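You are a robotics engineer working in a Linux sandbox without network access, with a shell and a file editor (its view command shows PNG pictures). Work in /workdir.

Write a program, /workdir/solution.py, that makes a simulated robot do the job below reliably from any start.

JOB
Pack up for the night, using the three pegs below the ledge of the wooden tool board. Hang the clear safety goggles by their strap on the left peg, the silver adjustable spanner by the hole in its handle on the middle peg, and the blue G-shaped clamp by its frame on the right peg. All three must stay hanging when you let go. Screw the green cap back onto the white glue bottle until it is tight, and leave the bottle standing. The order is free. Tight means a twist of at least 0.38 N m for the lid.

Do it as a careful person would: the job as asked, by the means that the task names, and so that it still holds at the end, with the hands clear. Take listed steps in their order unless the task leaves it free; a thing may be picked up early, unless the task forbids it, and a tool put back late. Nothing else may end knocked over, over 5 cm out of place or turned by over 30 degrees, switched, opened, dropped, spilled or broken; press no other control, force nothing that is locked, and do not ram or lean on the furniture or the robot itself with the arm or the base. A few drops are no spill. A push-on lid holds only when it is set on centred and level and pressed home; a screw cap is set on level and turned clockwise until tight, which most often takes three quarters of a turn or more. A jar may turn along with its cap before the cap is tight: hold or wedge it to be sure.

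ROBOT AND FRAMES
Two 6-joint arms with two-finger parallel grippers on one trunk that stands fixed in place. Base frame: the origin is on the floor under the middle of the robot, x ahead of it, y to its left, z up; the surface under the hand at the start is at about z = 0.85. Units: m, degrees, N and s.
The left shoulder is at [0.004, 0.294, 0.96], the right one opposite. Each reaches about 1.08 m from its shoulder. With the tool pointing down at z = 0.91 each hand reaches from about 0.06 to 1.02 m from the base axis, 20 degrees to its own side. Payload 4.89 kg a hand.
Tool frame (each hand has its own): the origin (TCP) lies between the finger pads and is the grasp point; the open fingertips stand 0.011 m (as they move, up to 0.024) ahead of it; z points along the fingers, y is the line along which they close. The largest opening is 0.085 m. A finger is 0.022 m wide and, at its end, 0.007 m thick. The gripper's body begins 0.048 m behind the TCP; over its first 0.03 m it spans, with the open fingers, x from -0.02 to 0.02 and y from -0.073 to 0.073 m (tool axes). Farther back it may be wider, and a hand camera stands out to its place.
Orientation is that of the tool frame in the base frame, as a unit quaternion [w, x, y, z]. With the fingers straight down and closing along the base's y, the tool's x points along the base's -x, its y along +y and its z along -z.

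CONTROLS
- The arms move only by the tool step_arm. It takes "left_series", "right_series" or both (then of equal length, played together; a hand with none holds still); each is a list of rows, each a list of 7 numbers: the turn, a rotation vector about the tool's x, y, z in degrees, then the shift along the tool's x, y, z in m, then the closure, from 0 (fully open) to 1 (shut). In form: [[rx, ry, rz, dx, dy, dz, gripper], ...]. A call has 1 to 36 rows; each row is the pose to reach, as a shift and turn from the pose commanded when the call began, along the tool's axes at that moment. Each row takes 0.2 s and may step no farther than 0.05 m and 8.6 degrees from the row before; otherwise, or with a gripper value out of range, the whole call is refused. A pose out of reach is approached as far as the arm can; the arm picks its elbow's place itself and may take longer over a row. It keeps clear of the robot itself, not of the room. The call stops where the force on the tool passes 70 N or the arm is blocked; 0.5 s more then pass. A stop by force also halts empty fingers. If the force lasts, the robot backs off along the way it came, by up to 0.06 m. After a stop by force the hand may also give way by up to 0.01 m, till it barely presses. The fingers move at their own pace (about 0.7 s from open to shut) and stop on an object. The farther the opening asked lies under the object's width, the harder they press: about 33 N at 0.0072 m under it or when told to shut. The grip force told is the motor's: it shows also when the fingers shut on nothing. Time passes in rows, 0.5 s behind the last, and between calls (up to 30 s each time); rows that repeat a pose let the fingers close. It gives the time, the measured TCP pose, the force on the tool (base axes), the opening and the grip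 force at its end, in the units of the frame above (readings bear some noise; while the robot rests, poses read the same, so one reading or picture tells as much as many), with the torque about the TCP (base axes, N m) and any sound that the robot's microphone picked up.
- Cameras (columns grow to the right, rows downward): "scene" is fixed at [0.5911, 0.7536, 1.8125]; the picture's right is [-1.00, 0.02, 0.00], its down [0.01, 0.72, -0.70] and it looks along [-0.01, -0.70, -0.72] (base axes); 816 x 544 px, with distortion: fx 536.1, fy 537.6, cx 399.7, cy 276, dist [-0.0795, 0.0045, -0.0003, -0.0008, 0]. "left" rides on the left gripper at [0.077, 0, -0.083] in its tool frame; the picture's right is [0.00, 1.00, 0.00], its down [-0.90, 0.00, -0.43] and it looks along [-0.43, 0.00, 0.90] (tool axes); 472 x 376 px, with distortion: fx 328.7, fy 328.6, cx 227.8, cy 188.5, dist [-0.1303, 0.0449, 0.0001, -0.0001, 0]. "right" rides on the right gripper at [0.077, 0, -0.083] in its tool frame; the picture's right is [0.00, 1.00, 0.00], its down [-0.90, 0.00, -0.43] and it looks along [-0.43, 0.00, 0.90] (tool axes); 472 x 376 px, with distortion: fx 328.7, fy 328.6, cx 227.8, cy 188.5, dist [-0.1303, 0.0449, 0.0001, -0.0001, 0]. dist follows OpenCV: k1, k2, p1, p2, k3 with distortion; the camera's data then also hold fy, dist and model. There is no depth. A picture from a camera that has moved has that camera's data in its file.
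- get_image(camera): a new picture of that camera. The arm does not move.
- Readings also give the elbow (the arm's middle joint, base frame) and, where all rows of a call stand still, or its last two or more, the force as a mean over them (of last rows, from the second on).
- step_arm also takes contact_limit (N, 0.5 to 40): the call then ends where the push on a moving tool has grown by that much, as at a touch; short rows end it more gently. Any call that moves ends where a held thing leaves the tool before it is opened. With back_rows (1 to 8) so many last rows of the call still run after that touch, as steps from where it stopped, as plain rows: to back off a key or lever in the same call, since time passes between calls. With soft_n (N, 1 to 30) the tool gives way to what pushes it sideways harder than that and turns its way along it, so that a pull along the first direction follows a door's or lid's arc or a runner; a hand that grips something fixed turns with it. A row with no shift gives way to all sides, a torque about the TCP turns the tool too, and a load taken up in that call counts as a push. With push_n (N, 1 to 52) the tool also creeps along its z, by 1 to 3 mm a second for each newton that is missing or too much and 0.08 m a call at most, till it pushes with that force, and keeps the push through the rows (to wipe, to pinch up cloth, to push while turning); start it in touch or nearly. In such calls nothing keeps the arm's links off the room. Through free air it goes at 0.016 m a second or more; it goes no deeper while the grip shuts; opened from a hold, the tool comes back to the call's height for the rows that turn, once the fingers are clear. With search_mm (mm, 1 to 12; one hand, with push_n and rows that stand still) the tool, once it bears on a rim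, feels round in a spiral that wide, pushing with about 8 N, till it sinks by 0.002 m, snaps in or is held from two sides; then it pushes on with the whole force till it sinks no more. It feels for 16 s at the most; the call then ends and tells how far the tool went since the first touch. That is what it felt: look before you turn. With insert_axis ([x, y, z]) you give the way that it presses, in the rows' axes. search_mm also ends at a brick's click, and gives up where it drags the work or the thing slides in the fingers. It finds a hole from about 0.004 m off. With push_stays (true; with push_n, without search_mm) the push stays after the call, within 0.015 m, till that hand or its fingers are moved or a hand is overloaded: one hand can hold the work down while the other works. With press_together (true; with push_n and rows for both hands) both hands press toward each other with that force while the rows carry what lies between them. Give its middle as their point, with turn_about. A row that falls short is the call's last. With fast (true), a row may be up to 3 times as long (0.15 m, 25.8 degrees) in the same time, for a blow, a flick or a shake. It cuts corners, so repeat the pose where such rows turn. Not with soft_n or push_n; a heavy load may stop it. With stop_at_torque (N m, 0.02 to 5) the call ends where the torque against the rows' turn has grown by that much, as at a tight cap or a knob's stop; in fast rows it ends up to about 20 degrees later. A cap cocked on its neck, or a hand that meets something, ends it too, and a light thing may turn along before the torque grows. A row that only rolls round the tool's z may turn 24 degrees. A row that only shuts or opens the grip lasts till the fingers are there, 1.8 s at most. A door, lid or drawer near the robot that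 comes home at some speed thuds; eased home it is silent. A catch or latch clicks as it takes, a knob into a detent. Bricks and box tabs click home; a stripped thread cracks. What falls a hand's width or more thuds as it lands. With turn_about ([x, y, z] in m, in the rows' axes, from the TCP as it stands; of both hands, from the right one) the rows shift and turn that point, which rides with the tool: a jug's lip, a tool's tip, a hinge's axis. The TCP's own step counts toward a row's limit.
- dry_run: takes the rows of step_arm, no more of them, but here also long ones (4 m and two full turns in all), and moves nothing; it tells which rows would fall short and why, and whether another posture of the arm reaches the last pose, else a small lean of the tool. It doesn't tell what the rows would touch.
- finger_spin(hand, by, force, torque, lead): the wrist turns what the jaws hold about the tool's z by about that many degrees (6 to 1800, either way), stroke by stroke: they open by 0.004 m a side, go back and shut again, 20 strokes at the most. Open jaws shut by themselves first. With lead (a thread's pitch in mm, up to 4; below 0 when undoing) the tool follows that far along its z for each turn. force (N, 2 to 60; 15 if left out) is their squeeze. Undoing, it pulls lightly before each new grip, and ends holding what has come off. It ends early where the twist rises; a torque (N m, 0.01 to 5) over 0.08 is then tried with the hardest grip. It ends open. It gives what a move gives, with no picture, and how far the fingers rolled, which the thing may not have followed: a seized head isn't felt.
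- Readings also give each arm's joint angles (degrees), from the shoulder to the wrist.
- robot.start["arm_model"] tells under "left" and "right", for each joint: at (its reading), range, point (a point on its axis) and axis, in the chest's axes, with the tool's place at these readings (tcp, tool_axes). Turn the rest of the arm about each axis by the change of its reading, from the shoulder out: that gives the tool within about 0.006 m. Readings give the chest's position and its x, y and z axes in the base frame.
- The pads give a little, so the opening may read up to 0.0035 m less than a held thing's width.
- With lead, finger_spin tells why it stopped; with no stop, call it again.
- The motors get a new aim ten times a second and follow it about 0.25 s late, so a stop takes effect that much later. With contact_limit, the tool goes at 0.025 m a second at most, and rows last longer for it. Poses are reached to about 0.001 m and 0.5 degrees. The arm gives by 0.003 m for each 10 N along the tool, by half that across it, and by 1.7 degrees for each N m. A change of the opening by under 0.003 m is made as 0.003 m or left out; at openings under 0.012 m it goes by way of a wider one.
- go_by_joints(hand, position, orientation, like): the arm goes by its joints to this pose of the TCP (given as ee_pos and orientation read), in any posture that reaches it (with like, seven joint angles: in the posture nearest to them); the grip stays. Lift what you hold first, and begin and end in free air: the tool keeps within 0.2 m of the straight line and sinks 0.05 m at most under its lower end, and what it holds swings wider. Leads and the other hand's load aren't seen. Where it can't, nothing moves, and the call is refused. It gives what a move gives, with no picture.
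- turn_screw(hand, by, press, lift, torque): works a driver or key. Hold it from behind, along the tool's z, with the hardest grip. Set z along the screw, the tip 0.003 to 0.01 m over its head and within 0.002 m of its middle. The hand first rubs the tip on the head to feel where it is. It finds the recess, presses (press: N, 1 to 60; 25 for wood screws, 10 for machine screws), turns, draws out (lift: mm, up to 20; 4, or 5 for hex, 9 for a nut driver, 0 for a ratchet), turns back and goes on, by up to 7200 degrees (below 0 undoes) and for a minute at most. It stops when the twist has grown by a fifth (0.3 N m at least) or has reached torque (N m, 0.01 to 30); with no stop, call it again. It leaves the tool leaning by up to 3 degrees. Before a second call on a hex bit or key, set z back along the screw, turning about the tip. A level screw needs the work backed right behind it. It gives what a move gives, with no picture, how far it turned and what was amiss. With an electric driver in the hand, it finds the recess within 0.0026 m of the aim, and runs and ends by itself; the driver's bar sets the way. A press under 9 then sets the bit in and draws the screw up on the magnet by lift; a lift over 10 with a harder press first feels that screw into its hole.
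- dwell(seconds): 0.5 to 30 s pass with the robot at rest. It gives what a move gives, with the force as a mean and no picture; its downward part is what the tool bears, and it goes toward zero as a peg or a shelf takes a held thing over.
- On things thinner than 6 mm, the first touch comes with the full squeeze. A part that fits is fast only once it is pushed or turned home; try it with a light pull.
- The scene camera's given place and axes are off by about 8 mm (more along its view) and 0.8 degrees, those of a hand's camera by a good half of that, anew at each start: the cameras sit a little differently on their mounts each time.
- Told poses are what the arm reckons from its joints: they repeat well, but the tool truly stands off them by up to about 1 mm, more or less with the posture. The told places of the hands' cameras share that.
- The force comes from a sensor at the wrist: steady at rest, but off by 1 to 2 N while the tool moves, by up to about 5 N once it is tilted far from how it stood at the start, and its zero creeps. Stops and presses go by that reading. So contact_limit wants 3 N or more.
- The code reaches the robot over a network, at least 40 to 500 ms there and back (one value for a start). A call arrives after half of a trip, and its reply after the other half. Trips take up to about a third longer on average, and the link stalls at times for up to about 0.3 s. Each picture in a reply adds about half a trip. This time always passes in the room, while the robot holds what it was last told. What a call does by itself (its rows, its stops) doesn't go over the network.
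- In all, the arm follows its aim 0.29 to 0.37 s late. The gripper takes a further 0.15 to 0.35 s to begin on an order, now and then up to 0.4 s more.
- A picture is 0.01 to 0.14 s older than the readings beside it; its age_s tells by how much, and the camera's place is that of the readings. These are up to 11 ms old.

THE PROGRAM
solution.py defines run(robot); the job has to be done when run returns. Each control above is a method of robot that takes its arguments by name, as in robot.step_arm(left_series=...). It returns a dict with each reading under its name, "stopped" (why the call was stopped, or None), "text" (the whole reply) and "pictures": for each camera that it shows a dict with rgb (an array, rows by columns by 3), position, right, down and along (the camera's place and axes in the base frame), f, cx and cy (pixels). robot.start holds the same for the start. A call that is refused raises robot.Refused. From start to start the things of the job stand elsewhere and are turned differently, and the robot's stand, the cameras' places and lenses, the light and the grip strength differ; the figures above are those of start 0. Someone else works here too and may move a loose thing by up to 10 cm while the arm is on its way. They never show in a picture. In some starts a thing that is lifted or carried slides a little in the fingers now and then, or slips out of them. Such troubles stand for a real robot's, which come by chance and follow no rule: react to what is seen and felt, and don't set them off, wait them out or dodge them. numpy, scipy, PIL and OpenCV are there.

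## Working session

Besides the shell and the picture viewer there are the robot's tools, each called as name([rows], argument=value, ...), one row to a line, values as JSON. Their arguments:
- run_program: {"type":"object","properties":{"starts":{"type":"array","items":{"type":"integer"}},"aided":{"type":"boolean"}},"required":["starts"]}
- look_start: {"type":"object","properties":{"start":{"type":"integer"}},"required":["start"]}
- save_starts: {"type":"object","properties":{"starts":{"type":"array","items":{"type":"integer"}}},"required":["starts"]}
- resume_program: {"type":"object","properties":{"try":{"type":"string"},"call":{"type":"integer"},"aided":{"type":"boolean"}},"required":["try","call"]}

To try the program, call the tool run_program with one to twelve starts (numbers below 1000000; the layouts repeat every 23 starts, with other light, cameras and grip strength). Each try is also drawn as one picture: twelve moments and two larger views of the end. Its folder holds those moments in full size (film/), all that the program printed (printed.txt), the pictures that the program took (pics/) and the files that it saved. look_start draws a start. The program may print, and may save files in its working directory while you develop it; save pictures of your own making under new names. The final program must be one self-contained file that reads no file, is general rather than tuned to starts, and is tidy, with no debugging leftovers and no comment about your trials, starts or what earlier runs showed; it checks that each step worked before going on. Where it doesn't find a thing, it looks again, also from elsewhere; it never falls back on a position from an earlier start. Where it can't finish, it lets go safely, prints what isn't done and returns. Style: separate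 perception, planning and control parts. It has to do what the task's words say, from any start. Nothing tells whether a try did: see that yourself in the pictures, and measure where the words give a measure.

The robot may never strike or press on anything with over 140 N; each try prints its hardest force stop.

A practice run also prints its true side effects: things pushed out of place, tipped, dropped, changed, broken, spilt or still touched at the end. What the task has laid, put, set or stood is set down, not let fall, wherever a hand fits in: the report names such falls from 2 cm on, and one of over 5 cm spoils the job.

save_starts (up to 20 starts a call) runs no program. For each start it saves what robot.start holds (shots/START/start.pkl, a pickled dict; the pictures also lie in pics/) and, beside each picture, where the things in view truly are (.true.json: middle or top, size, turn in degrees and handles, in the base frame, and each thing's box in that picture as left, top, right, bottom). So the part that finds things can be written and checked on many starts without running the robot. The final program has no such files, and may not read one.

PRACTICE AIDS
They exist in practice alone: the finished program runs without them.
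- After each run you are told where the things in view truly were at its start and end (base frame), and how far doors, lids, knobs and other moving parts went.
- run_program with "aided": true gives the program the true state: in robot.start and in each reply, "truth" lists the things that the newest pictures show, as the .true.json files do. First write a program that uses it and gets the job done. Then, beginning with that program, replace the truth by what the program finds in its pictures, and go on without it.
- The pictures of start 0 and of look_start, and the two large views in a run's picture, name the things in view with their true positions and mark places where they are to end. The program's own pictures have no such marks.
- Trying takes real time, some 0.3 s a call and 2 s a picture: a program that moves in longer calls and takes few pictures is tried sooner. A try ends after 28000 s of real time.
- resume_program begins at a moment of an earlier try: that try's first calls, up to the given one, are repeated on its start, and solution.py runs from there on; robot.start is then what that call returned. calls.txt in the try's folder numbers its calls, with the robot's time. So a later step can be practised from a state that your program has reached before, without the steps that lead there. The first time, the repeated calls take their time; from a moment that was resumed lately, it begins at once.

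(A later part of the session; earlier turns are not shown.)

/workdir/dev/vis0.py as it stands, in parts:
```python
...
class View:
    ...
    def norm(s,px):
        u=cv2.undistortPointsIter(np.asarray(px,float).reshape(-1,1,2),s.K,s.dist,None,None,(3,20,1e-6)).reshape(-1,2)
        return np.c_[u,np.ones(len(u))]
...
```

View /workdir/v/a.png

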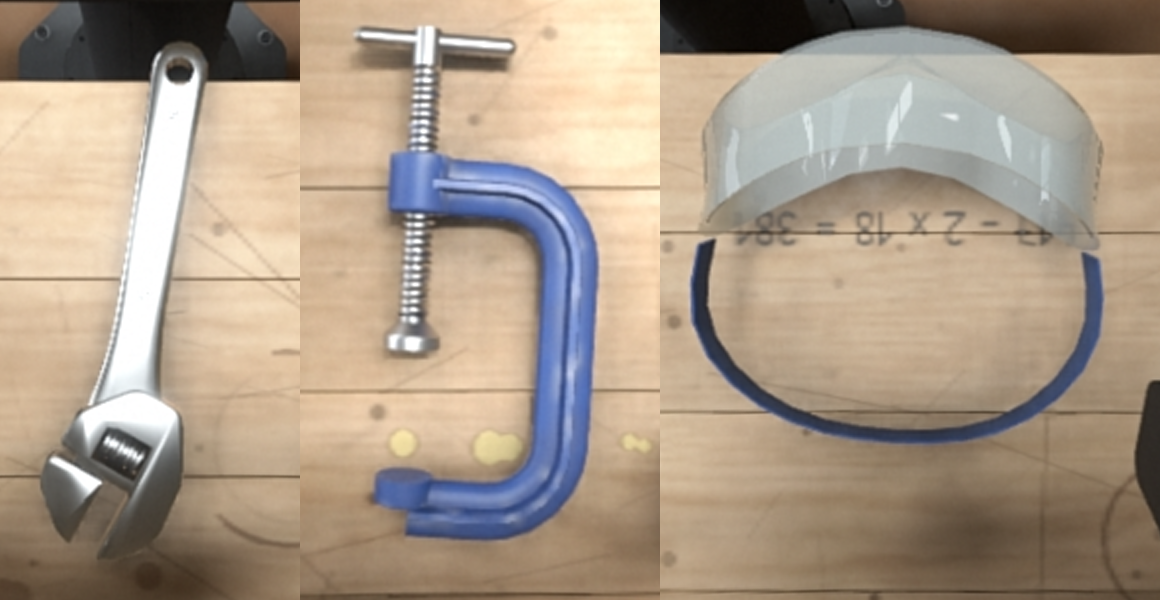

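```bash
cd /workdir; mkdir -p src; cat > src/10_geometry.py <<'E'
import itertools
from dataclasses import dataclass

import cv2
import numpy as np
from scipy import ndimage, optimize
from scipy.spatial.transform import Rotation

X, Y, Z = np.eye(3)
HANDS = ("left", "right")


class Setback(Exception):
    """A step did not work out; the caller may try it again."""


# ======================================================================================
# Geometry (poses are 4 x 4 matrices; metres and degrees)
# ======================================================================================

def unit(v):
    v = np.asarray(v, float)
    return v / np.linalg.norm(v)


def rot(axis, degrees):
    return cv2.Rodrigues(unit(axis) * np.radians(degrees))[0]


def rotvec(R):
    return Rotation.from_matrix(R).as_rotvec()


def heading(degrees):
    return rot(Z, degrees) @ X


def pose(R=np.eye(3), p=(0, 0, 0)):
    T = np.eye(4)
    T[:3, :3], T[:3, 3] = R, p
    return T


def small_pose(v):
    """The pose made of the shift v[:3] and the rotation vector v[3:6] (radians)."""
    return pose(cv2.Rodrigues(np.asarray(v[3:6], float))[0], v[:3])


def frame(z, x, p):
    """The pose at p with the given z axis and its x axis as near to x as can be."""
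    z = unit(z)
    y = unit(np.cross(z, x))
    return pose(np.c_[np.cross(y, z), y, z], p)


def inverse(T):
    return pose(T[:3, :3].T, -T[:3, :3].T @ T[:3, 3])


def apply(T, points):
    return np.asarray(points, float) @ T[:3, :3].T + T[:3, 3]


def shifted(T, by):
    return pose(T[:3, :3], T[:3, 3] + by)


def gap_between(A, B):
    """Distance and angle between two poses."""
    angle = np.degrees(np.linalg.norm(rotvec(A[:3, :3].T @ B[:3, :3])))
    return np.linalg.norm(A[:3, 3] - B[:3, 3]), angle


def straight(A, B, step, turn):
    """Poses from A (left out) to B, no more than step and turn apart."""
    distance, angle = gap_between(A, B)
    count = int(np.ceil(max(distance / step, angle / turn, 1)))
    spin = rotvec(A[:3, :3].T @ B[:3, :3])
    return [pose(A[:3, :3] @ cv2.Rodrigues(spin * t)[0], A[:3, 3] + t * (B[:3, 3] - A[:3, 3]))
            for t in np.arange(1, count + 1) / count]


def circle(radius, count=32, centre=(0, 0, 0)):
    a = np.arange(count) * 2 * np.pi / count
    return np.c_[radius * np.cos(a), radius * np.sin(a), np.zeros(count)] + centre


class Kinematics:
    """Forward and inverse kinematics of one arm, from the robot's own arm model."""

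    MOVING = [0, 1, 3, 4, 5, 6]

    def __init__(self, start, hand):
        model = start["arm_model"][hand]
        chest = pose(np.array(start["chest axes"]).T, start["chest position"])
        self.zero = np.array(model["at"])[self.MOVING]
        self.limits = np.array(model["range"])[self.MOVING]
        self.points = apply(chest, np.array(model["point"])[self.MOVING])
        self.axes = [unit(chest[:3, :3] @ model["axis"][i]) for i in self.MOVING]
        axes = np.array(model["tool_axes"])
        self.tool = chest @ frame(axes[2], axes[0], model["tcp"])

    def chain(self, q):
        """The tool's pose, and a point on each joint's axis with that axis."""
        R, t, points, axes = np.eye(3), np.zeros(3), [], []
        for point, axis, angle in zip(self.points, self.axes, np.radians(q - self.zero)):
            points.append(R @ point + t)
            axes.append(R @ axis)
            turn = cv2.Rodrigues(axis * angle)[0]
            t, R = t + R @ (point - turn @ point), R @ turn
        return pose(R, t) @ self.tool, np.array(points), np.array(axes)

    def forward(self, q):
        return self.chain(q)[0]

    def solve(self, T, seed):
        """The joint angles nearest to the seed that reach T, limits aside, or None."""
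        q = np.array(seed, float)
        for _ in range(40):
            F, points, axes = self.chain(q)
            error = np.r_[T[:3, 3] - F[:3, 3], 0.3 * rotvec(T[:3, :3] @ F[:3, :3].T)]
            if np.linalg.norm(error) < 1e-4:
                return q
            J = np.r_[np.cross(axes, F[:3, 3] - points).T, 0.3 * axes.T]
            step = J.T @ np.linalg.solve(J @ J.T + 1e-5 * np.eye(6), error)
            q += np.degrees(step) * min(1.0, 0.3 / np.abs(step).max())
        return None
E
cat > dev/ctl.py <<'E'
import pickle,time
np.set_printoptions(precision=4,suppress=True,linewidth=200)
CAM=frame([-0.43,0,0.903],Y,[0.077,0,-0.083])
class Arm:
    def __init__(s,robot,hand):
        s.r=robot;s.h=hand;s.K=Kinematics(robot.start,hand);s.grip=0.0;s.take(robot.start)
    def take(s,r):
        s.last=r;q=r[s.h+'_orientation']
        s.T=pose(Rotation.from_quat([q[1],q[2],q[3],q[0]]).as_matrix(),r[s.h+'_ee_pos'])
        s.q=np.array(r[s.h+'_joint angles'])[[0,1,3,4,5,6]]
        s.F=np.array(r[s.h+'_ft_force']);s.M=np.array(r[s.h+'_moment']);s.gap=r[s.h+'_finger_gap']
        return r
    def play(s,Ts,**kw):
        while Ts:
            rows=[];I=inverse(s.T)
            for T in Ts[:36]:
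                D=I@T;rv=np.degrees(rotvec(D[:3,:3]))
                if np.linalg.norm(rv)>170: break
                rows.append([*map(float,rv),*map(float,D[:3,3]),s.grip])
            Ts=Ts[len(rows):]
            r=s.take(s.r.step_arm(**{s.h+'_series':rows},**kw))
            if r['stopped']: print('STOP',r['stopped']);return r
        return r
    def move(s,*Ts,dp=0.04,da=7.5,**kw):
        out=[];A=s.T
        for B in Ts: out+=straight(A,B,dp,da);A=B
        return s.play(out,**kw)
    def joints(s,q,dp=0.04,da=7.5):
        q0=s.q;n=1
        while True:
            Ts=[s.K.forward(q0+(q-q0)*i/n) for i in range(n+1)]
            if all(len(straight(a,b,dp,da))==1 for a,b in zip(Ts,Ts[1:])): break
            n+=1
        return s.play(Ts[1:])
    def goto(s,T,j7=None,seed=None,fine=True):
        q=s.K.solve(T,np.r_[s.q[:5],s.q[5] if j7 is None else j7] if seed is None else seed)
        assert q is not None
        if abs(q[5])>180: q[5]-=360*np.sign(q[5])
        q[5]=np.clip(q[5],-172,172)
        r=s.joints(q)
        return s.move(T) if fine else r
    def setgap(s,g):
        s.grip=float(np.clip(1-g/0.085,0,1));return s.play([s.T])
    def snap(s,name,cam=None):
        r=s.r.get_image(camera=cam or s.h);r['T']=s.T;r['q']=s.q;r['hand']=s.h
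        pickle.dump(r,open(name+'.pkl','wb'));return r
    def rest(s,t=0.6):
        s.take(s.r.dwell(seconds=t));return s.F,s.M
    def show(s,n): print(n,s.h,'p',s.T[:3,3],'q',s.q.round(0),'F',s.F,'M',s.M,'gap',s.gap,'grip',s.last[s.h+'_grip_force'])
def aim(target,d,along,up):
    """tool pose whose camera looks along at target from d; up = where the picture's top points"""
    along=unit(along)
    return frame(along,np.cross(along,up),np.array(target)-d*along)@inverse(CAM)
def bench_view(target,d,yaw,tilt):
    h=heading(yaw)
    return aim(target,d,-Z*np.cos(np.radians(tilt))-h*np.sin(np.radians(tilt)),h)
E
cat > dev/e2.py <<'E'
def run(robot):
    t0=time.time()
    A={h:Arm(robot,h) for h in HANDS}
    park=np.array([-15,-10,85,75,90,0.])
    A['right'].joints(park)
    for h,sg in (('left',1),('right',-1)):
        a=A[h];c=0.13 if sg>0 else -0.27
        for i,(x,dy,d,yaw,tilt) in enumerate([(0.42,0.1,0.45,180,5),(0.46,0,0.42,180,40),(0.42,0.05,0.42,100,15),(0.42,0,0.42,30,25),(0.42,-0.1,0.45,-40,0),(0.42,0,0.42,-100,35)]):
            T=bench_view([x,c+sg*dy,0.85],d,sg*yaw,tilt)
            a.goto(T,fine=False);print(h,i,a.q.round(0),a.T[:3,3],gap_between(a.T,T));a.snap(f'{h}_b{i}')
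        for i,(x,y,z) in enumerate([(0.55,0.2,1.3),(0.6,0.02,1.25),(0.66,0.14,1.22)]):
            T=aim([1.0,sg*y,1.2],1.0-x,np.array([1.0-x,0,1.2-z]),rot(X,sg*12)@Z)
            a.goto(T,fine=False);print(h,i,a.q.round(0),a.T[:3,3],gap_between(a.T,T));a.snap(f'{h}_p{i}')
        a.joints(park)
    print(time.time()-t0)
E
cat src/10_geometry.py dev/ctl.py dev/e2.py > solution.py; cat > dev/t3.py <<'E'
exec(open('solution.py').read())
st=pickle.load(open('shots/0/start.pkl','rb'))
for h,sg in (('left',1),('right',-1)):
    K=Kinematics(st,h);q=K.zero;c=0.13 if sg>0 else -0.27
    for i,(x,dy,d,yaw,tilt) in enumerate([(0.42,0.1,0.45,180,5),(0.46,0,0.42,180,40),(0.42,0.05,0.42,100,15),(0.42,0,0.42,30,25),(0.42,-0.1,0.45,-40,0),(0.42,0,0.42,-100,35)]):
        T=bench_view([x,c+sg*dy,0.85],d,sg*yaw,tilt);q=K.solve(T,q);print(h,q.round(0),T[:3,3])
    for i,(x,y,z) in enumerate([(0.55,0.2,1.3),(0.6,0.02,1.25),(0.66,0.14,1.22)]):
        T=aim([1.0,sg*y,1.2],1.0-x,np.array([1.0-x,0,1.2-z]),rot(X,sg*12)@Z);q=K.solve(T,q);print(h,q.round(0),T[:3,3],K.chain(q)[1][3])
    print(K.forward(np.array([-15,-10,85,75,90,0.]))[:3,3])
E
python3 dev/t3.py
```

```text
left [ 7. -2. 81. 59. 88.  7.] [0.4239 0.23   1.1936]
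left [ 37. -26. 118. 104.  99.  36.] [0.2854 0.13   1.1107]
left [ 15. -11.  97.  81.  99. -65.] [0.4117 0.2273 1.1601]
left [  13.   -0.   90.   90.   90. -137.] [0.5076 0.1806 1.147 ]
left [  30.  -15.  106.  115.   86. -189.] [0.3941 0.0517 1.192 ]
left [  42.   10.   81.   86.   98. -237.] [ 0.3937 -0.0189  1.1249]
left [   9.   18.  117.  237.   93. -193.] [0.659  0.2072 1.2419] [0.4638 0.3518 1.0924]
left [  28.   40.   90.  239.  111. -200.] [0.7062 0.0271 1.2034] [0.5648 0.1461 1.035 ]
left [  13.   42.   93.  246.   97. -196.] [0.7665 0.147  1.1806] [0.6074 0.284  0.9989]
[0.4858 0.3951 1.2379]
right [-11.  -6.  86.  59.  94. -10.] [ 0.4239 -0.37    1.1936]
right [  5. -46. 126.  95.  91.   5.] [ 0.2854 -0.27    1.1107]
right [ -6. -20. 104.  84. 100. -86.] [ 0.4117 -0.3673  1.1601]
right [  -4.   -7.   96.   89.   90. -154.] [ 0.5076 -0.3206  1.147 ]
right [   6.  -30.  113.  105.   76. -211.] [ 0.3941 -0.1917  1.192 ]
right [  29.   -5.   98.   89.   99. -250.] [ 0.3937 -0.1211  1.1249]
right [   9.   18.  117.  237.   93. -193.] [ 0.659  -0.2072  1.2419] [ 0.4639 -0.3517  1.0923]
right [  28.   40.   90.  239.  111. -200.] [ 0.7062 -0.0271  1.2034] [ 0.5649 -0.146   1.035 ]
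right [  13.   42.   92.  246.   97. -196.] [ 0.7665 -0.147   1.1806] [ 0.6075 -0.2839  0.9988]
[ 0.4856 -0.3956  1.2381]
```

```bash
cd /workdir; cat > dev/e2.py <<'E'
BV=[(0.42,0.0,0.44,290,30),(0.42,-0.08,0.45,250,0),(0.46,0,0.44,180,42),(0.42,0.1,0.45,170,5),(0.42,0.05,0.44,90,20),(0.42,0,0.44,20,5)]
PV=[(0.55,0.2,1.25),(0.58,0.02,1.2),(0.66,0.14,1.28)]
def run(robot):
    t0=time.time()
    A={h:Arm(robot,h) for h in HANDS}
    park=np.array([-15,-10,85,75,90,0.])
    A['right'].joints(park)
    for h,sg in (('left',1),('right',-1)):
        a=A[h];c=0.13 if sg>0 else -0.27
        for i,(x,y,z) in enumerate(PV):
            T=aim([1.0,sg*y,1.22],1.0-x,np.array([1.0-x,0,1.22-z]),-Z)
            a.goto(T,fine=False);print(h,i,a.q.round(0),a.T[:3,3],gap_between(a.T,T));a.snap(f'{h}_p{i}')
        for i,(x,dy,d,yaw,tilt) in enumerate(BV):
            T=bench_view([x,c+sg*dy,0.85],d,sg*yaw,tilt)
            a.goto(T,j7=yaw-180,fine=False);print(h,i,a.q.round(0),a.T[:3,3],gap_between(a.T,T));a.snap(f'{h}_b{i}')
        a.joints(park)
    print(time.time()-t0)
E
cat src/10_geometry.py dev/ctl.py dev/e2.py > solution.py; cat > dev/t3.py <<'E'
exec(open('solution.py').read())
st=pickle.load(open('shots/0/start.pkl','rb'))
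for h,sg in (('left',1),('right',-1)):
    K=Kinematics(st,h);q=K.zero;c=0.13 if sg>0 else -0.27
    for i,(x,y,z) in enumerate(PV):
        T=aim([1.0,sg*y,1.22],1.0-x,np.array([1.0-x,0,1.22-z]),-Z);q=K.solve(T,q);print(h,q.round(0),T[:3,3],K.chain(q)[1][3])
    for i,(x,dy,d,yaw,tilt) in enumerate(BV):
        T=bench_view([x,c+sg*dy,0.85],d,sg*yaw,tilt);q=K.solve(T,np.r_[q[:5],yaw-180]);print(h,q.round(0),T[:3,3])
E
python3 dev/t3.py
```

```text
left [ 12.  -1. 102. 161. 100.   6.] [0.6611 0.2    1.2765] [0.4276 0.3347 1.3082]
left [ 31.  18.  89. 172. 118.  13.] [0.6868 0.02   1.239 ] [0.4914 0.1515 1.2428]
left [ 15.  17.  75. 145. 102.   9.] [0.7775 0.14   1.2936] [0.5562 0.2782 1.3537]
left [ 34.  13.  73.  82.  93. 144.] [0.4667 0.0016 1.1544]
left [14. -5. 90. 82. 65. 83.] [0.4316 0.0818 1.192 ]
left [ 40. -28. 119. 104. 101.  39.] [0.263  0.13   1.1193]
left [ 9. -1. 80. 59. 90. -1.] [0.4238 0.2293 1.1936]
left [  7. -15.  98.  83.  95. -83.] [0.42   0.2617 1.1735]
left [  31.  -12.  100.  102.  106. -131.] [0.4155 0.1284 1.1836]
right [ 12.  -1. 102. 161. 100.   6.] [ 0.6611 -0.2     1.2765] [ 0.4278 -0.3345  1.3081]
right [ 31.  19.  89. 172. 118.  13.] [ 0.6868 -0.02    1.239 ] [ 0.4915 -0.1514  1.2427]
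right [ 15.  17.  75. 145. 102.   9.] [ 0.7775 -0.14    1.2936] [ 0.5563 -0.2781  1.3536]
right [ 20.  -0.  88.  85.  93. 130.] [ 0.4667 -0.1416  1.1544]
right [ -5. -12.  94.  71.  67.  63.] [ 0.4316 -0.2218  1.192 ]
right [  7. -50. 127.  93.  92.   6.] [ 0.263  -0.27    1.1193]
right [ -9.  -6.  86.  60.  97. -18.] [ 0.4238 -0.3693  1.1936]
right [ -15.  -21.  103.   83.   95. -105.] [ 0.42   -0.4017  1.1735]
right [   9.  -26.  110.  103.  100. -152.] [ 0.4155 -0.2684  1.1836]
```

run_program(starts=[0,1,2,3,5,7,9,10,14,16,17,22])

```text
start 0: the program ran to its end; ended at 82 s after 41 calls; force stops 0; side effects: none; picture: runs/006_start0/film.png
truly, at the start (base frame, m): g clamp middle [0.372, -0.392, 0.863], turned -3.0 degrees; right peg top [1.01, -0.2, 1.229], turned -90.0 degrees; adjustable spanner middle [0.34, -0.013, 0.858], turned -9.0 degrees; middle peg top [1.01, 0.05, 1.229], turned -90.0 degrees; safety goggles middle [0.344, 0.216, 0.887], turned -92.0 degrees; left peg top [1.01, 0.3, 1.229], turned -90.0 degrees; glue bottle middle [0.439, -0.282, 0.934], turned -25.0 degrees; lid middle [0.33, -0.15, 0.858], turned -90.0 degrees
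truly, at the end (base frame, m): g clamp middle [0.372, -0.392, 0.863], turned -3.0 degrees; right peg top [1.01, -0.2, 1.229], turned -90.0 degrees; adjustable spanner middle [0.34, -0.013, 0.858], turned -9.0 degrees; middle peg top [1.01, 0.05, 1.229], turned -90.0 degrees; safety goggles middle [0.344, 0.216, 0.887], turned -92.0 degrees; left peg top [1.01, 0.3, 1.229], turned -90.0 degrees; glue bottle middle [0.439, -0.282, 0.934], turned -25.0 degrees; right dowel middle [0.62, 0.36, 0.898], slid to 0.0 (shut 0.0, open 0.014); left dowel middle [0.62, 0.5, 0.898], slid to 0.0 (shut 0.0, open 0.014); oak rail middle [0.57, -0.4, 0.865], turned -97.0 degrees; dowelled rail middle [0.62, 0.43, 0.87], turned -90.0 degrees; glue brush middle [0.67, -0.38, 0.857], turned -90.0 degrees; wood shaving middle [0.54, -0.6, 0.852], turned -128.0 degrees
truly, parts that move: right dowel slides from 0 (shut) to 14 (open) mm: 0 at the start, 0 to 0 on the way, 0 at the end; left dowel slides from 0 (shut) to 14 (open) mm: 0 at the start, 0 to 0 on the way, 0 at the end
left 0 [ 12.  -1. 102. 161. 100.   6.] [0.6605 0.2005 1.2771] (np.float64(0.0009507829602544198), np.float64(0.15193129930784954))
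left 1 [ 31.  19.  89. 172. 119.  13.] [0.6872 0.0191 1.2392] (np.float64(0.001019510056330509), np.float64(0.3078899851962194))
left 2 [ 15.  17.  75. 145. 102.   9.] [0.7773 0.1405 1.2925] (np.float64(0.0012465919328226661), np.float64(0.25733305637447645))
left 0 [ 34.  13.  73.  82.  93. 144.] [ 0.4678 -0.0002  1.1558] (np.float64(0.002487221162931924), np.float64(0.31103353819148477))
left 1 [14. -5. 90. 82. 65. 83.] [0.4315 0.0817 1.1911] (np.float64(0.0008660027803423113), np.float64(0.23863892564003872))
left 2 [ 40. -28. 119. 104. 100.  39.] [0.2629 0.1296 1.1199] (np.float64(0.0007043534517502362), np.float64(0.2565735840361991))
left 3 [ 9. -1. 81. 59. 90. -1.] [0.4234 0.2292 1.1933] (np.float64(0.0005526914771919612), np.float64(0.12119510832629882))
left 4 [  7. -15.  98.  82.  95. -83.] [0.4201 0.2617 1.1739] (np.float64(0.0004040148069644443), np.float64(0.2583920598811703))
left 5 [  31.  -12.  100.  102.  106. -131.] [0.4157 0.1284 1.1834] (np.float64(0.00030880196311112177), np.float64(0.2590378685847294))
right 0 [ 12.  -1. 102. 161. 100.   6.] [ 0.661  -0.2011  1.2777] (np.float64(0.0016231303338544373), np.float64(0.17050947579306572))
right 1 [ 31.  19.  89. 172. 118.  13.] [ 0.6872 -0.0195  1.2395] (np.float64(0.000844928438971965), np.float64(0.273307351524471))
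right 2 [ 15.  17.  75. 145. 102.   9.] [ 0.7769 -0.14    1.2931] (np.float64(0.0007664950681424321), np.float64(0.01493157918841001))
right 0 [ 20.  -0.  88.  85.  93. 131.] [ 0.4668 -0.1416  1.1542] (np.float64(0.00021147012355903814), np.float64(0.3551882116963669))
right 1 [ -4. -12.  94.  71.  67.  63.] [ 0.4324 -0.2208  1.193 ] (np.float64(0.0016618099565348084), np.float64(0.5007320098880265))
right 2 [  6. -50. 127.  92.  91.   5.] [ 0.263  -0.2704  1.1195] (np.float64(0.00043393719145282686), np.float64(0.5176474971891838))
right 3 [ -9.  -7.  86.  60.  96. -18.] [ 0.4235 -0.3699  1.194 ] (np.float64(0.0007797476475173518), np.float64(0.3278199028801532))
right 4 [ -15.  -21.  103.   84.   96. -105.] [ 0.4196 -0.4015  1.1734] (np.float64(0.000479930363521734), np.float64(0.3115962938924736))
right 5 [   9.  -26.  110.  102.  100. -152.] [ 0.4149 -0.268   1.1844] (np.float64(0.0010405024057529714), np.float64(0.33351038358911095))
130.77634406089783

start 1: the program ran to its end; ended at 82 s after 41 calls; force stops 0; side effects: none; picture: runs/006_start1/film.png
truly, at the start (base frame, m): g clamp middle [0.417, -0.41, 0.863], turned 171.0 degrees; right peg top [1.01, -0.2, 1.229], turned -90.0 degrees; adjustable spanner middle [0.43, -0.02, 0.858], turned -90.0 degrees; middle peg top [1.01, 0.05, 1.229], turned -90.0 degrees; safety goggles middle [0.351, 0.278, 0.887], turned 47.0 degrees; left peg top [1.01, 0.3, 1.229], turned -90.0 degrees; glue bottle middle [0.476, -0.211, 0.934], turned -93.0 degrees; lid middle [0.33, -0.15, 0.858], turned -90.0 degrees
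truly, at the end (base frame, m): g clamp middle [0.417, -0.41, 0.863], turned 171.0 degrees; right peg top [1.01, -0.2, 1.229], turned -90.0 degrees; adjustable spanner middle [0.43, -0.02, 0.858], turned -90.0 degrees; middle peg top [1.01, 0.05, 1.229], turned -90.0 degrees; safety goggles middle [0.351, 0.278, 0.887], turned 47.0 degrees; left peg top [1.01, 0.3, 1.229], turned -90.0 degrees; glue bottle middle [0.476, -0.211, 0.934], turned -93.0 degrees; right dowel middle [0.62, 0.36, 0.898], slid to 0.0 (shut 0.0, open 0.014); left dowel middle [0.62, 0.5, 0.898], slid to 0.0 (shut 0.0, open 0.014); oak rail middle [0.57, -0.4, 0.865], turned -97.0 degrees; dowelled rail middle [0.62, 0.43, 0.87], turned -90.0 degrees; glue brush middle [0.67, -0.38, 0.857], turned -90.0 degrees; drill feed lever middle [0.724, 0.722, 1.376], turned to -0.0 degrees (shut 0.0, open 100.0); wood shaving middle [0.54, -0.6, 0.852], turned -128.0 degrees
truly, parts that move: right dowel slides from 0 (shut) to 14 (open) mm: 0 at the start, 0 to 0 on the way, 0 at the end; left dowel slides from 0 (shut) to 14 (open) mm: 0 at the start, 0 to 0 on the way, 0 at the end; drill feed lever turns from 0 (shut) to 100 (open) degrees: -0 at the start, -0 to -0 on the way, -0 at the end
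left 0 [ 12.  -1. 102. 162. 100.   6.] [0.6608 0.2009 1.277 ] (np.float64(0.0010560512089987245), np.float64(0.12625203980147154))
left 1 [ 31.  19.  89. 171. 119.  13.] [0.6869 0.019  1.2384] (np.float64(0.0011513720397262946), np.float64(0.47037960187540845))
left 2 [ 15.  17.  75. 146. 102.   9.] [0.7771 0.14   1.2935] (np.float64(0.0003758889314065647), np.float64(0.2683639149182395))
left 0 [ 34.  13.  73.  82.  93. 144.] [0.4675 0.0024 1.1545] (np.float64(0.0011283112313909469), np.float64(0.31260171029262807))
left 1 [14. -5. 90. 82. 64. 83.] [0.4319 0.0821 1.1921] (np.float64(0.0004694516369041918), np.float64(0.31703167482921957))
left 2 [ 40. -28. 119. 104. 100.  39.] [0.2631 0.1291 1.1199] (np.float64(0.0010664813617081391), np.float64(0.27435426930393336))
left 3 [ 9. -1. 81. 59. 90. -1.] [0.423  0.2301 1.1933] (np.float64(0.0011877982367970526), np.float64(0.4799499359231509))
left 4 [  7. -15.  98.  83.  95. -83.] [0.4197 0.2618 1.1732] (np.float64(0.00043591508593207823), np.float64(0.1194551689731975))
left 5 [  31.  -12.  100.  101.  106. -131.] [0.4153 0.128  1.1838] (np.float64(0.00045214875475709404), np.float64(0.26661135370865835))
right 0 [ 12.  -1. 102. 161. 100.   6.] [ 0.6604 -0.1999  1.2774] (np.float64(0.0011088549895238691), np.float64(0.1705094757930659))
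right 1 [ 31.  19.  89. 172. 118.  13.] [ 0.6871 -0.0195  1.2394] (np.float64(0.0007368418811001291), np.float64(0.32852915849834236))
right 2 [ 15.  17.  75. 145. 102.   9.] [ 0.7776 -0.1402  1.294 ] (np.float64(0.0004444035819982395), np.float64(0.16368887251155945))
right 0 [ 20.  -0.  88.  85.  94. 130.] [ 0.4662 -0.1422  1.1539] (np.float64(0.0009753431393236339), np.float64(0.4722242035169412))
right 1 [ -5. -12.  94.  70.  67.  63.] [ 0.4325 -0.2212  1.1922] (np.float64(0.0011283768691929875), np.float64(0.4320861746999357))
right 2 [  7. -50. 127.  93.  92.   6.] [ 0.263  -0.2706  1.1189] (np.float64(0.000740359038181807), np.float64(0.27435426930394086))
right 3 [ -9.  -7.  86.  60.  96. -18.] [ 0.4236 -0.3689  1.1942] (np.float64(0.0007689990090758539), np.float64(0.4630307370183901))
right 4 [ -15.  -20.  103.   83.   95. -105.] [ 0.4203 -0.4015  1.1731] (np.float64(0.0005628129295124824), np.float64(0.49889883193818885))
right 5 [   9.  -26.  110.  103.  100. -152.] [ 0.4151 -0.2685  1.1835] (np.float64(0.00045700785994833655), np.float64(0.270548636584269))
140.33921194076538

start 2: the program ran to its end; ended at 78 s after 41 calls; force stops 0; side effects: none; picture: runs/006_start2/film.png
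truly, at the start (base frame, m): g clamp middle [0.383, -0.392, 0.863], turned 100.0 degrees; right peg top [1.01, -0.25, 1.229], turned -90.0 degrees; adjustable spanner middle [0.454, -0.076, 0.858], turned 83.0 degrees; middle peg top [1.01, 0.0, 1.229], turned -90.0 degrees; safety goggles middle [0.371, 0.279, 0.887], turned 102.0 degrees; left peg top [1.01, 0.25, 1.229], turned -90.0 degrees; glue bottle middle [0.342, -0.097, 0.934], turned 62.0 degrees
truly, at the end (base frame, m): g clamp middle [0.383, -0.392, 0.863], turned 100.0 degrees; right peg top [1.01, -0.25, 1.229], turned -90.0 degrees; adjustable spanner middle [0.454, -0.076, 0.858], turned 83.0 degrees; middle peg top [1.01, 0.0, 1.229], turned -90.0 degrees; safety goggles middle [0.371, 0.279, 0.887], turned 102.0 degrees; left peg top [1.01, 0.25, 1.229], turned -90.0 degrees; glue bottle middle [0.342, -0.097, 0.934], turned 62.0 degrees; right dowel middle [0.62, 0.31, 0.898], slid to 0.0 (shut 0.0, open 0.014); oak rail middle [0.57, -0.45, 0.865], turned -97.0 degrees; drill feed lever middle [0.724, 0.672, 1.376], turned to -0.0 degrees (shut 0.0, open 100.0); dowelled rail middle [0.62, 0.38, 0.87], turned -90.0 degrees; drill guard middle [0.652, 0.752, 1.189], turned to 0.0 degrees (shut 0.0, open 100.0); drill quill middle [0.7, 0.75, 1.284], slid to -0.0 (shut 0.0, open 0.06); drill chuck middle [0.7, 0.75, 1.192], turned to 0.0 degrees (shut 0.0, open 360.0); glue brush middle [0.67, -0.43, 0.857], turned -90.0 degrees; walnut block middle [0.48, 0.63, 0.867], turned -96.0 degrees
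truly, parts that move: right dowel slides from 0 (shut) to 14 (open) mm: 0 at the start, 0 to 0 on the way, 0 at the end; left dowel slides from 0 (shut) to 14 (open) mm: 0 at the start, 0 to 0 on the way, 0 at the end; drill feed lever turns from 0 (shut) to 100 (open) degrees: -0 at the start, -0 to -0 on the way, -0 at the end; drill guard turns from 0 (shut) to 100 (open) degrees: 0 at the start, 0 to 0 on the way, 0 at the end; drill chuck turns from 0 (shut) to 360 (open) degrees: 0 at the start, 0 to 0 on the way, 0 at the end; drill quill slides from 0 (shut) to 60 (open) mm: -0 at the start, -0 to -0 on the way, -0 at the end
left 0 [ 12.  -1. 102. 162. 100.   6.] [0.6601 0.2004 1.2768] (np.float64(0.0010718350017993486), np.float64(0.12339755905188342))
left 1 [ 31.  19.  89. 172. 119.  13.] [0.6877 0.0191 1.2393] (np.float64(0.0013272415825544724), np.float64(0.27707746110646486))
left 2 [ 15.  17.  75. 146. 102.   9.] [0.7775 0.1402 1.2929] (np.float64(0.0007601113380590818), np.float64(0.26709287111531194))
left 0 [ 34.  13.  73.  82.  93. 144.] [0.4667 0.0029 1.1558] (np.float64(0.0019328648768466214), np.float64(0.23080680580430066))
left 1 [14. -5. 90. 83. 64. 83.] [0.4324 0.0816 1.1915] (np.float64(0.0009655695099856684), np.float64(0.45806955614644207))
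left 2 [ 40. -28. 119. 103. 101.  40.] [0.2623 0.1301 1.1197] (np.float64(0.0008158335176092674), np.float64(0.4196026355505462))
left 3 [ 9. -1. 81. 60. 90. -1.] [0.4239 0.2292 1.1941] (np.float64(0.000512499355494144), np.float64(0.4487631348648241))
left 4 [  7. -15.  98.  82.  96. -83.] [0.4196 0.2617 1.1736] (np.float64(0.0004118897959927013), np.float64(0.2766602043082768))
left 5 [  31.  -12.  100.  102.  106. -131.] [0.4151 0.1285 1.1836] (np.float64(0.00043607499378517194), np.float64(0.4310581207157629))
right 0 [ 12.  -1. 102. 161. 101.   6.] [ 0.6615 -0.1997  1.2758] (np.float64(0.0008903435542471091), np.float64(0.222210413109716))
right 1 [ 31.  19.  90. 172. 119.  13.] [ 0.6863 -0.0201  1.2386] (np.float64(0.0006125284351111615), np.float64(0.32852915849834236))
right 2 [ 15.  17.  74. 145. 102.   9.] [ 0.7781 -0.1397  1.2944] (np.float64(0.0010488317834552012), np.float64(0.35502296949967965))
right 0 [ 20.  -0.  88.  85.  94. 130.] [ 0.467  -0.1415  1.153 ] (np.float64(0.0014260507169231095), np.float64(0.4178865485659887))
right 1 [ -5. -12.  94.  71.  67.  63.] [ 0.4312 -0.2211  1.1931] (np.float64(0.0013881558036413198), np.float64(0.37646617952253797))
right 2 [  6. -50. 127.  93.  92.   6.] [ 0.2633 -0.2705  1.1193] (np.float64(0.0005731328153584176), np.float64(0.3625336294903708))
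right 3 [ -9.  -6.  86.  60.  96. -18.] [ 0.4242 -0.368   1.1931] (np.float64(0.0014595318215867143), np.float64(0.5756742682136106))
right 4 [ -15.  -21.  103.   83.   96. -105.] [ 0.4207 -0.4017  1.1738] (np.float64(0.0007585312853438313), np.float64(0.5606154884487337))
right 5 [   9.  -26.  110.  103.  100. -152.] [ 0.4144 -0.2686  1.1841] (np.float64(0.0012253463437741834), np.float64(0.4163357152656734))
155.110778093338

start 3: the program ran to its end; ended at 65 s after 41 calls; force stops 0; side effects: none; picture: runs/006_start3/film.png
truly, at the start (base frame, m): g clamp middle [0.385, -0.311, 0.863], turned 135.0 degrees; right peg top [1.06, -0.2, 1.229], turned -90.0 degrees; adjustable spanner middle [0.436, 0.027, 0.858], turned -3.0 degrees; middle peg top [1.06, 0.05, 1.229], turned -90.0 degrees; safety goggles middle [0.392, 0.319, 0.887], turned 81.0 degrees; left peg top [1.06, 0.3, 1.229], turned -90.0 degrees; glue bottle middle [0.416, -0.063, 0.934], turned 151.0 degrees; lid middle [0.38, -0.15, 0.858], turned -90.0 degrees
truly, at the end (base frame, m): g clamp middle [0.385, -0.311, 0.863], turned 135.0 degrees; right peg top [1.06, -0.2, 1.229], turned -90.0 degrees; adjustable spanner middle [0.436, 0.027, 0.858], turned -3.0 degrees; middle peg top [1.06, 0.05, 1.229], turned -90.0 degrees; safety goggles middle [0.392, 0.319, 0.887], turned 81.0 degrees; left peg top [1.06, 0.3, 1.229], turned -90.0 degrees; glue bottle middle [0.416, -0.063, 0.934], turned 151.0 degrees; oak rail middle [0.62, -0.4, 0.865], turned -97.0 degrees; dowelled rail middle [0.67, 0.43, 0.87], turned -90.0 degrees; glue brush middle [0.72, -0.38, 0.857], turned -90.0 degrees; wood shaving middle [0.59, -0.6, 0.852], turned -128.0 degrees
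truly, parts that move: right dowel slides from 0 (shut) to 14 (open) mm: 0 at the start, 0 to 0 on the way, 0 at the end; left dowel slides from 0 (shut) to 14 (open) mm: 0 at the start, 0 to 0 on the way, 0 at the end
left 0 [ 12.  -1. 102. 161. 100.   6.] [0.6609 0.2005 1.2765] (np.float64(0.0005221883409323626), np.float64(0.190342592388873))
left 1 [ 31.  19.  89. 171. 119.  13.] [0.6874 0.0196 1.2389] (np.float64(0.0007351857724858326), np.float64(0.3408476836102531))
left 2 [ 15.  17.  75. 146. 102.   9.] [0.7773 0.1394 1.2942] (np.float64(0.0008402474361515108), np.float64(0.27044256003062467))
left 0 [ 34.  13.  73.  82.  93. 144.] [0.4674 0.0021 1.1538] (np.float64(0.0010365652840077788), np.float64(0.15861608230398416))
left 1 [14. -5. 91. 83. 64. 83.] [0.4318 0.0818 1.1907] (np.float64(0.0012781076250728068), np.float64(0.7113461505748293))
left 2 [ 40. -28. 118. 103. 101.  39.] [0.263  0.1299 1.1211] (np.float64(0.001769770635237423), np.float64(0.31193050226206))
left 3 [ 9. -1. 80. 59. 90. -1.] [0.4234 0.2296 1.1938] (np.float64(0.0005588445980430544), np.float64(0.2963239265246943))
left 4 [  8. -15.  98.  82.  96. -82.] [0.4196 0.2623 1.1733] (np.float64(0.0007189499802283311), np.float64(0.5165393639480833))
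left 5 [  31.  -12.  100.  102.  106. -131.] [0.4157 0.1281 1.1842] (np.float64(0.0006449131870965576), np.float64(0.3625862239637226))
right 0 [ 12.  -1. 102. 161. 101.   6.] [ 0.6597 -0.1986  1.275 ] (np.float64(0.0024609408235674074), np.float64(0.4404487787882938))
right 1 [ 31.  19.  89. 172. 118.  13.] [ 0.6873 -0.0198  1.2389] (np.float64(0.0005547051302268838), np.float64(0.22009342357996486))
right 2 [ 15.  17.  75. 146. 102.   9.] [ 0.7775 -0.1394  1.2941] (np.float64(0.0007625949842458781), np.float64(0.08688500357337553))
right 0 [ 20.  -0.  88.  84.  94. 130.] [ 0.4664 -0.1424  1.1551] (np.float64(0.001141185841116606), np.float64(0.23730901296023316))
right 1 [ -5. -12.  94.  71.  67.  63.] [ 0.432  -0.2222  1.1917] (np.float64(0.0006426425654855359), np.float64(0.09615535558971253))
right 2 [  6. -50. 127.  93.  91.   6.] [ 0.2633 -0.27    1.1194] (np.float64(0.0002860819593964766), np.float64(0.3439629947707803))
right 3 [ -9.  -6.  86.  60.  97. -18.] [ 0.4235 -0.3686  1.1932] (np.float64(0.0008968465906606184), np.float64(0.19457702827225906))
right 4 [ -15.  -21.  102.   83.   95. -105.] [ 0.4204 -0.4023  1.1742] (np.float64(0.0009734543413438434), np.float64(0.322369830030034))
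right 5 [   9.  -26.  110.  103.  100. -152.] [ 0.4154 -0.2679  1.1828] (np.float64(0.0009706509919914972), np.float64(0.207598540850347))
120.6170437335968

start 5: the program ran to its end; ended at 67 s after 41 calls; force stops 0; side effects: none; picture: runs/006_start5/film.png
truly, at the start (base frame, m): g clamp middle [0.39, -0.39, 0.863], turned 123.0 degrees; right peg top [1.01, -0.25, 1.229], turned -90.0 degrees; adjustable spanner middle [0.43, -0.07, 0.858], turned -90.0 degrees; middle peg top [1.01, 0.0, 1.229], turned -90.0 degrees; safety goggles middle [0.344, 0.163, 0.887], turned 83.0 degrees; left peg top [1.01, 0.25, 1.229], turned -90.0 degrees; glue bottle middle [0.48, -0.21, 0.934], turned -90.0 degrees
truly, at the end (base frame, m): g clamp middle [0.39, -0.39, 0.863], turned 123.0 degrees; right peg top [1.01, -0.25, 1.229], turned -90.0 degrees; adjustable spanner middle [0.43, -0.07, 0.858], turned -90.0 degrees; middle peg top [1.01, 0.0, 1.229], turned -90.0 degrees; safety goggles middle [0.344, 0.163, 0.887], turned 83.0 degrees; left peg top [1.01, 0.25, 1.229], turned -90.0 degrees; glue bottle middle [0.48, -0.21, 0.934], turned -90.0 degrees; right dowel middle [0.62, 0.31, 0.898], slid to 0.0 (shut 0.0, open 0.014); oak rail middle [0.57, -0.45, 0.865], turned -97.0 degrees; dowelled rail middle [0.62, 0.38, 0.87], turned -90.0 degrees; glue brush middle [0.67, -0.43, 0.857], turned -90.0 degrees; walnut board middle [0.6, -0.19, 0.861], turned -82.0 degrees
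truly, parts that move: right dowel slides from 0 (shut) to 14 (open) mm: 0 at the start, 0 to 0 on the way, 0 at the end; left dowel slides from 0 (shut) to 14 (open) mm: 0 at the start, 0 to 0 on the way, 0 at the end
left 0 [ 12.  -1. 102. 161. 100.   6.] [0.6606 0.2004 1.2768] (np.float64(0.0006696395203605273), np.float64(0.0529684458650925))
left 1 [ 31.  19.  89. 172. 119.  13.] [0.6869 0.0192 1.2385] (np.float64(0.0009294220486616079), np.float64(0.2770774611064648))
left 2 [ 15.  17.  75. 146. 102.   9.] [0.7774 0.1404 1.2934] (np.float64(0.00046520937988563517), np.float64(0.2683639149182395))
left 0 [ 34.  13.  73.  82.  93. 144.] [0.4677 0.0019 1.1549] (np.float64(0.0011268153773356924), np.float64(0.1500271772218392))
left 1 [14. -5. 90. 83. 65. 83.] [0.4317 0.0824 1.192 ] (np.float64(0.0006195109623995049), np.float64(0.22271480913074496))
left 2 [ 40. -28. 119. 103. 100.  39.] [0.2621 0.1303 1.1201] (np.float64(0.0012360268089253593), np.float64(0.34467446780093464))
left 3 [ 9. -1. 81. 60. 90. -1.] [0.4239 0.2292 1.1939] (np.float64(0.00032376526905869487), np.float64(0.35142479735225474))
left 4 [  7. -15.  98.  82.  95. -83.] [0.42   0.262  1.1738] (np.float64(0.00038829759973616715), np.float64(0.3791468667946844))
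left 5 [  31.  -12.  100.  102.  106. -131.] [0.4157 0.1283 1.1825] (np.float64(0.0011605957893078332), np.float64(0.2980526170030497))
right 0 [ 12.  -1. 102. 162. 101.   6.] [ 0.6608 -0.2005  1.2769] (np.float64(0.0006831895672925971), np.float64(0.4155399379571511))
right 1 [ 31.  18.  89. 172. 118.  13.] [ 0.6858 -0.0191  1.2398] (np.float64(0.0015777207101037036), np.float64(0.2770774611064648))
right 2 [ 15.  17.  75. 146. 102.   9.] [ 0.7782 -0.1397  1.2937] (np.float64(0.0008087648680588406), np.float64(0.427694019164685))
right 0 [ 20.  -0.  88.  84.  94. 130.] [ 0.4654 -0.1435  1.1555] (np.float64(0.002599415983094445), np.float64(0.4115531910475911))
right 1 [ -5. -12.  94.  71.  67.  63.] [ 0.432  -0.221   1.1913] (np.float64(0.0011169981458113599), np.float64(0.44372741945789873))
right 2 [  6. -50. 127.  93.  92.   6.] [ 0.2636 -0.2706  1.1195] (np.float64(0.0008497691543948607), np.float64(0.2743542693039351))
right 3 [ -9.  -7.  86.  60.  96. -18.] [ 0.423  -0.3697  1.1937] (np.float64(0.0009296599460215434), np.float64(0.3026738869054827))
right 4 [ -15.  -21.  103.   83.   96. -105.] [ 0.4199 -0.4014  1.1739] (np.float64(0.0005270888436791209), np.float64(0.2766602043082768))
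right 5 [   9.  -26.  110.  103.  100. -152.] [ 0.4152 -0.2688  1.1832] (np.float64(0.00069443072553953), np.float64(0.1844303119561524))
129.9601593017578

start 7: the program ran to its end; ended at 65 s after 41 calls; force stops 0; side effects: none; picture: runs/006_start7/film.png
truly, at the start (base frame, m): g clamp middle [0.316, -0.347, 0.863], turned 122.0 degrees; adjustable spanner middle [0.341, -0.01, 0.858], turned 34.0 degrees; safety goggles middle [0.291, 0.269, 0.887], turned 165.0 degrees; glue bottle middle [0.376, -0.17, 0.934], turned -52.0 degrees; lid middle [0.28, -0.2, 0.858], turned -90.0 degrees
truly, at the end (base frame, m): g clamp middle [0.316, -0.347, 0.863], turned 122.0 degrees; adjustable spanner middle [0.341, -0.01, 0.858], turned 34.0 degrees; safety goggles middle [0.291, 0.269, 0.887], turned 165.0 degrees; glue bottle middle [0.376, -0.17, 0.934], turned -52.0 degrees; left dowel middle [0.57, 0.45, 0.898], slid to 0.0 (shut 0.0, open 0.014); drill feed lever middle [0.674, 0.672, 1.376], turned to -0.0 degrees (shut 0.0, open 100.0); right dowel middle [0.57, 0.31, 0.898], slid to 0.0 (shut 0.0, open 0.014); drill guard middle [0.602, 0.752, 1.189], turned to 0.0 degrees (shut 0.0, open 100.0); oak rail middle [0.52, -0.45, 0.865], turned -97.0 degrees; dowelled rail middle [0.57, 0.38, 0.87], turned -90.0 degrees; drill quill middle [0.65, 0.75, 1.284], slid to -0.0 (shut 0.0, open 0.06); drill chuck middle [0.65, 0.75, 1.192], turned to 0.0 degrees (shut 0.0, open 360.0); glue brush middle [0.62, -0.43, 0.857], turned -90.0 degrees; glue pot middle [0.7, -0.39, 0.873], turned -90.0 degrees; walnut board middle [0.55, -0.19, 0.861], turned -82.0 degrees; wooden mallet middle [0.7, 0.36, 0.88], turned -87.0 degrees
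truly, parts that move: right dowel slides from 0 (shut) to 14 (open) mm: 0 at the start, 0 to 0 on the way, 0 at the end; left dowel slides from 0 (shut) to 14 (open) mm: 0 at the start, 0 to 0 on the way, 0 at the end; drill feed lever turns from 0 (shut) to 100 (open) degrees: -0 at the start, -0 to -0 on the way, -0 at the end; drill guard turns from 0 (shut) to 100 (open) degrees: 0 at the start, 0 to 0 on the way, 0 at the end; drill chuck turns from 0 (shut) to 360 (open) degrees: 0 at the start, 0 to 0 on the way, 0 at the end; drill quill slides from 0 (shut) to 60 (open) mm: -0 at the start, -0 to -0 on the way, -0 at the end
left 0 [ 12.  -1. 102. 161. 100.   6.] [0.6608 0.2005 1.2767] (np.float64(0.0005914014224847042), np.float64(0.2616774495182245))
left 1 [ 31.  19.  89. 172. 119.  14.] [0.6872 0.0194 1.2396] (np.float64(0.0009706038520727432), np.float64(0.587001154913312))
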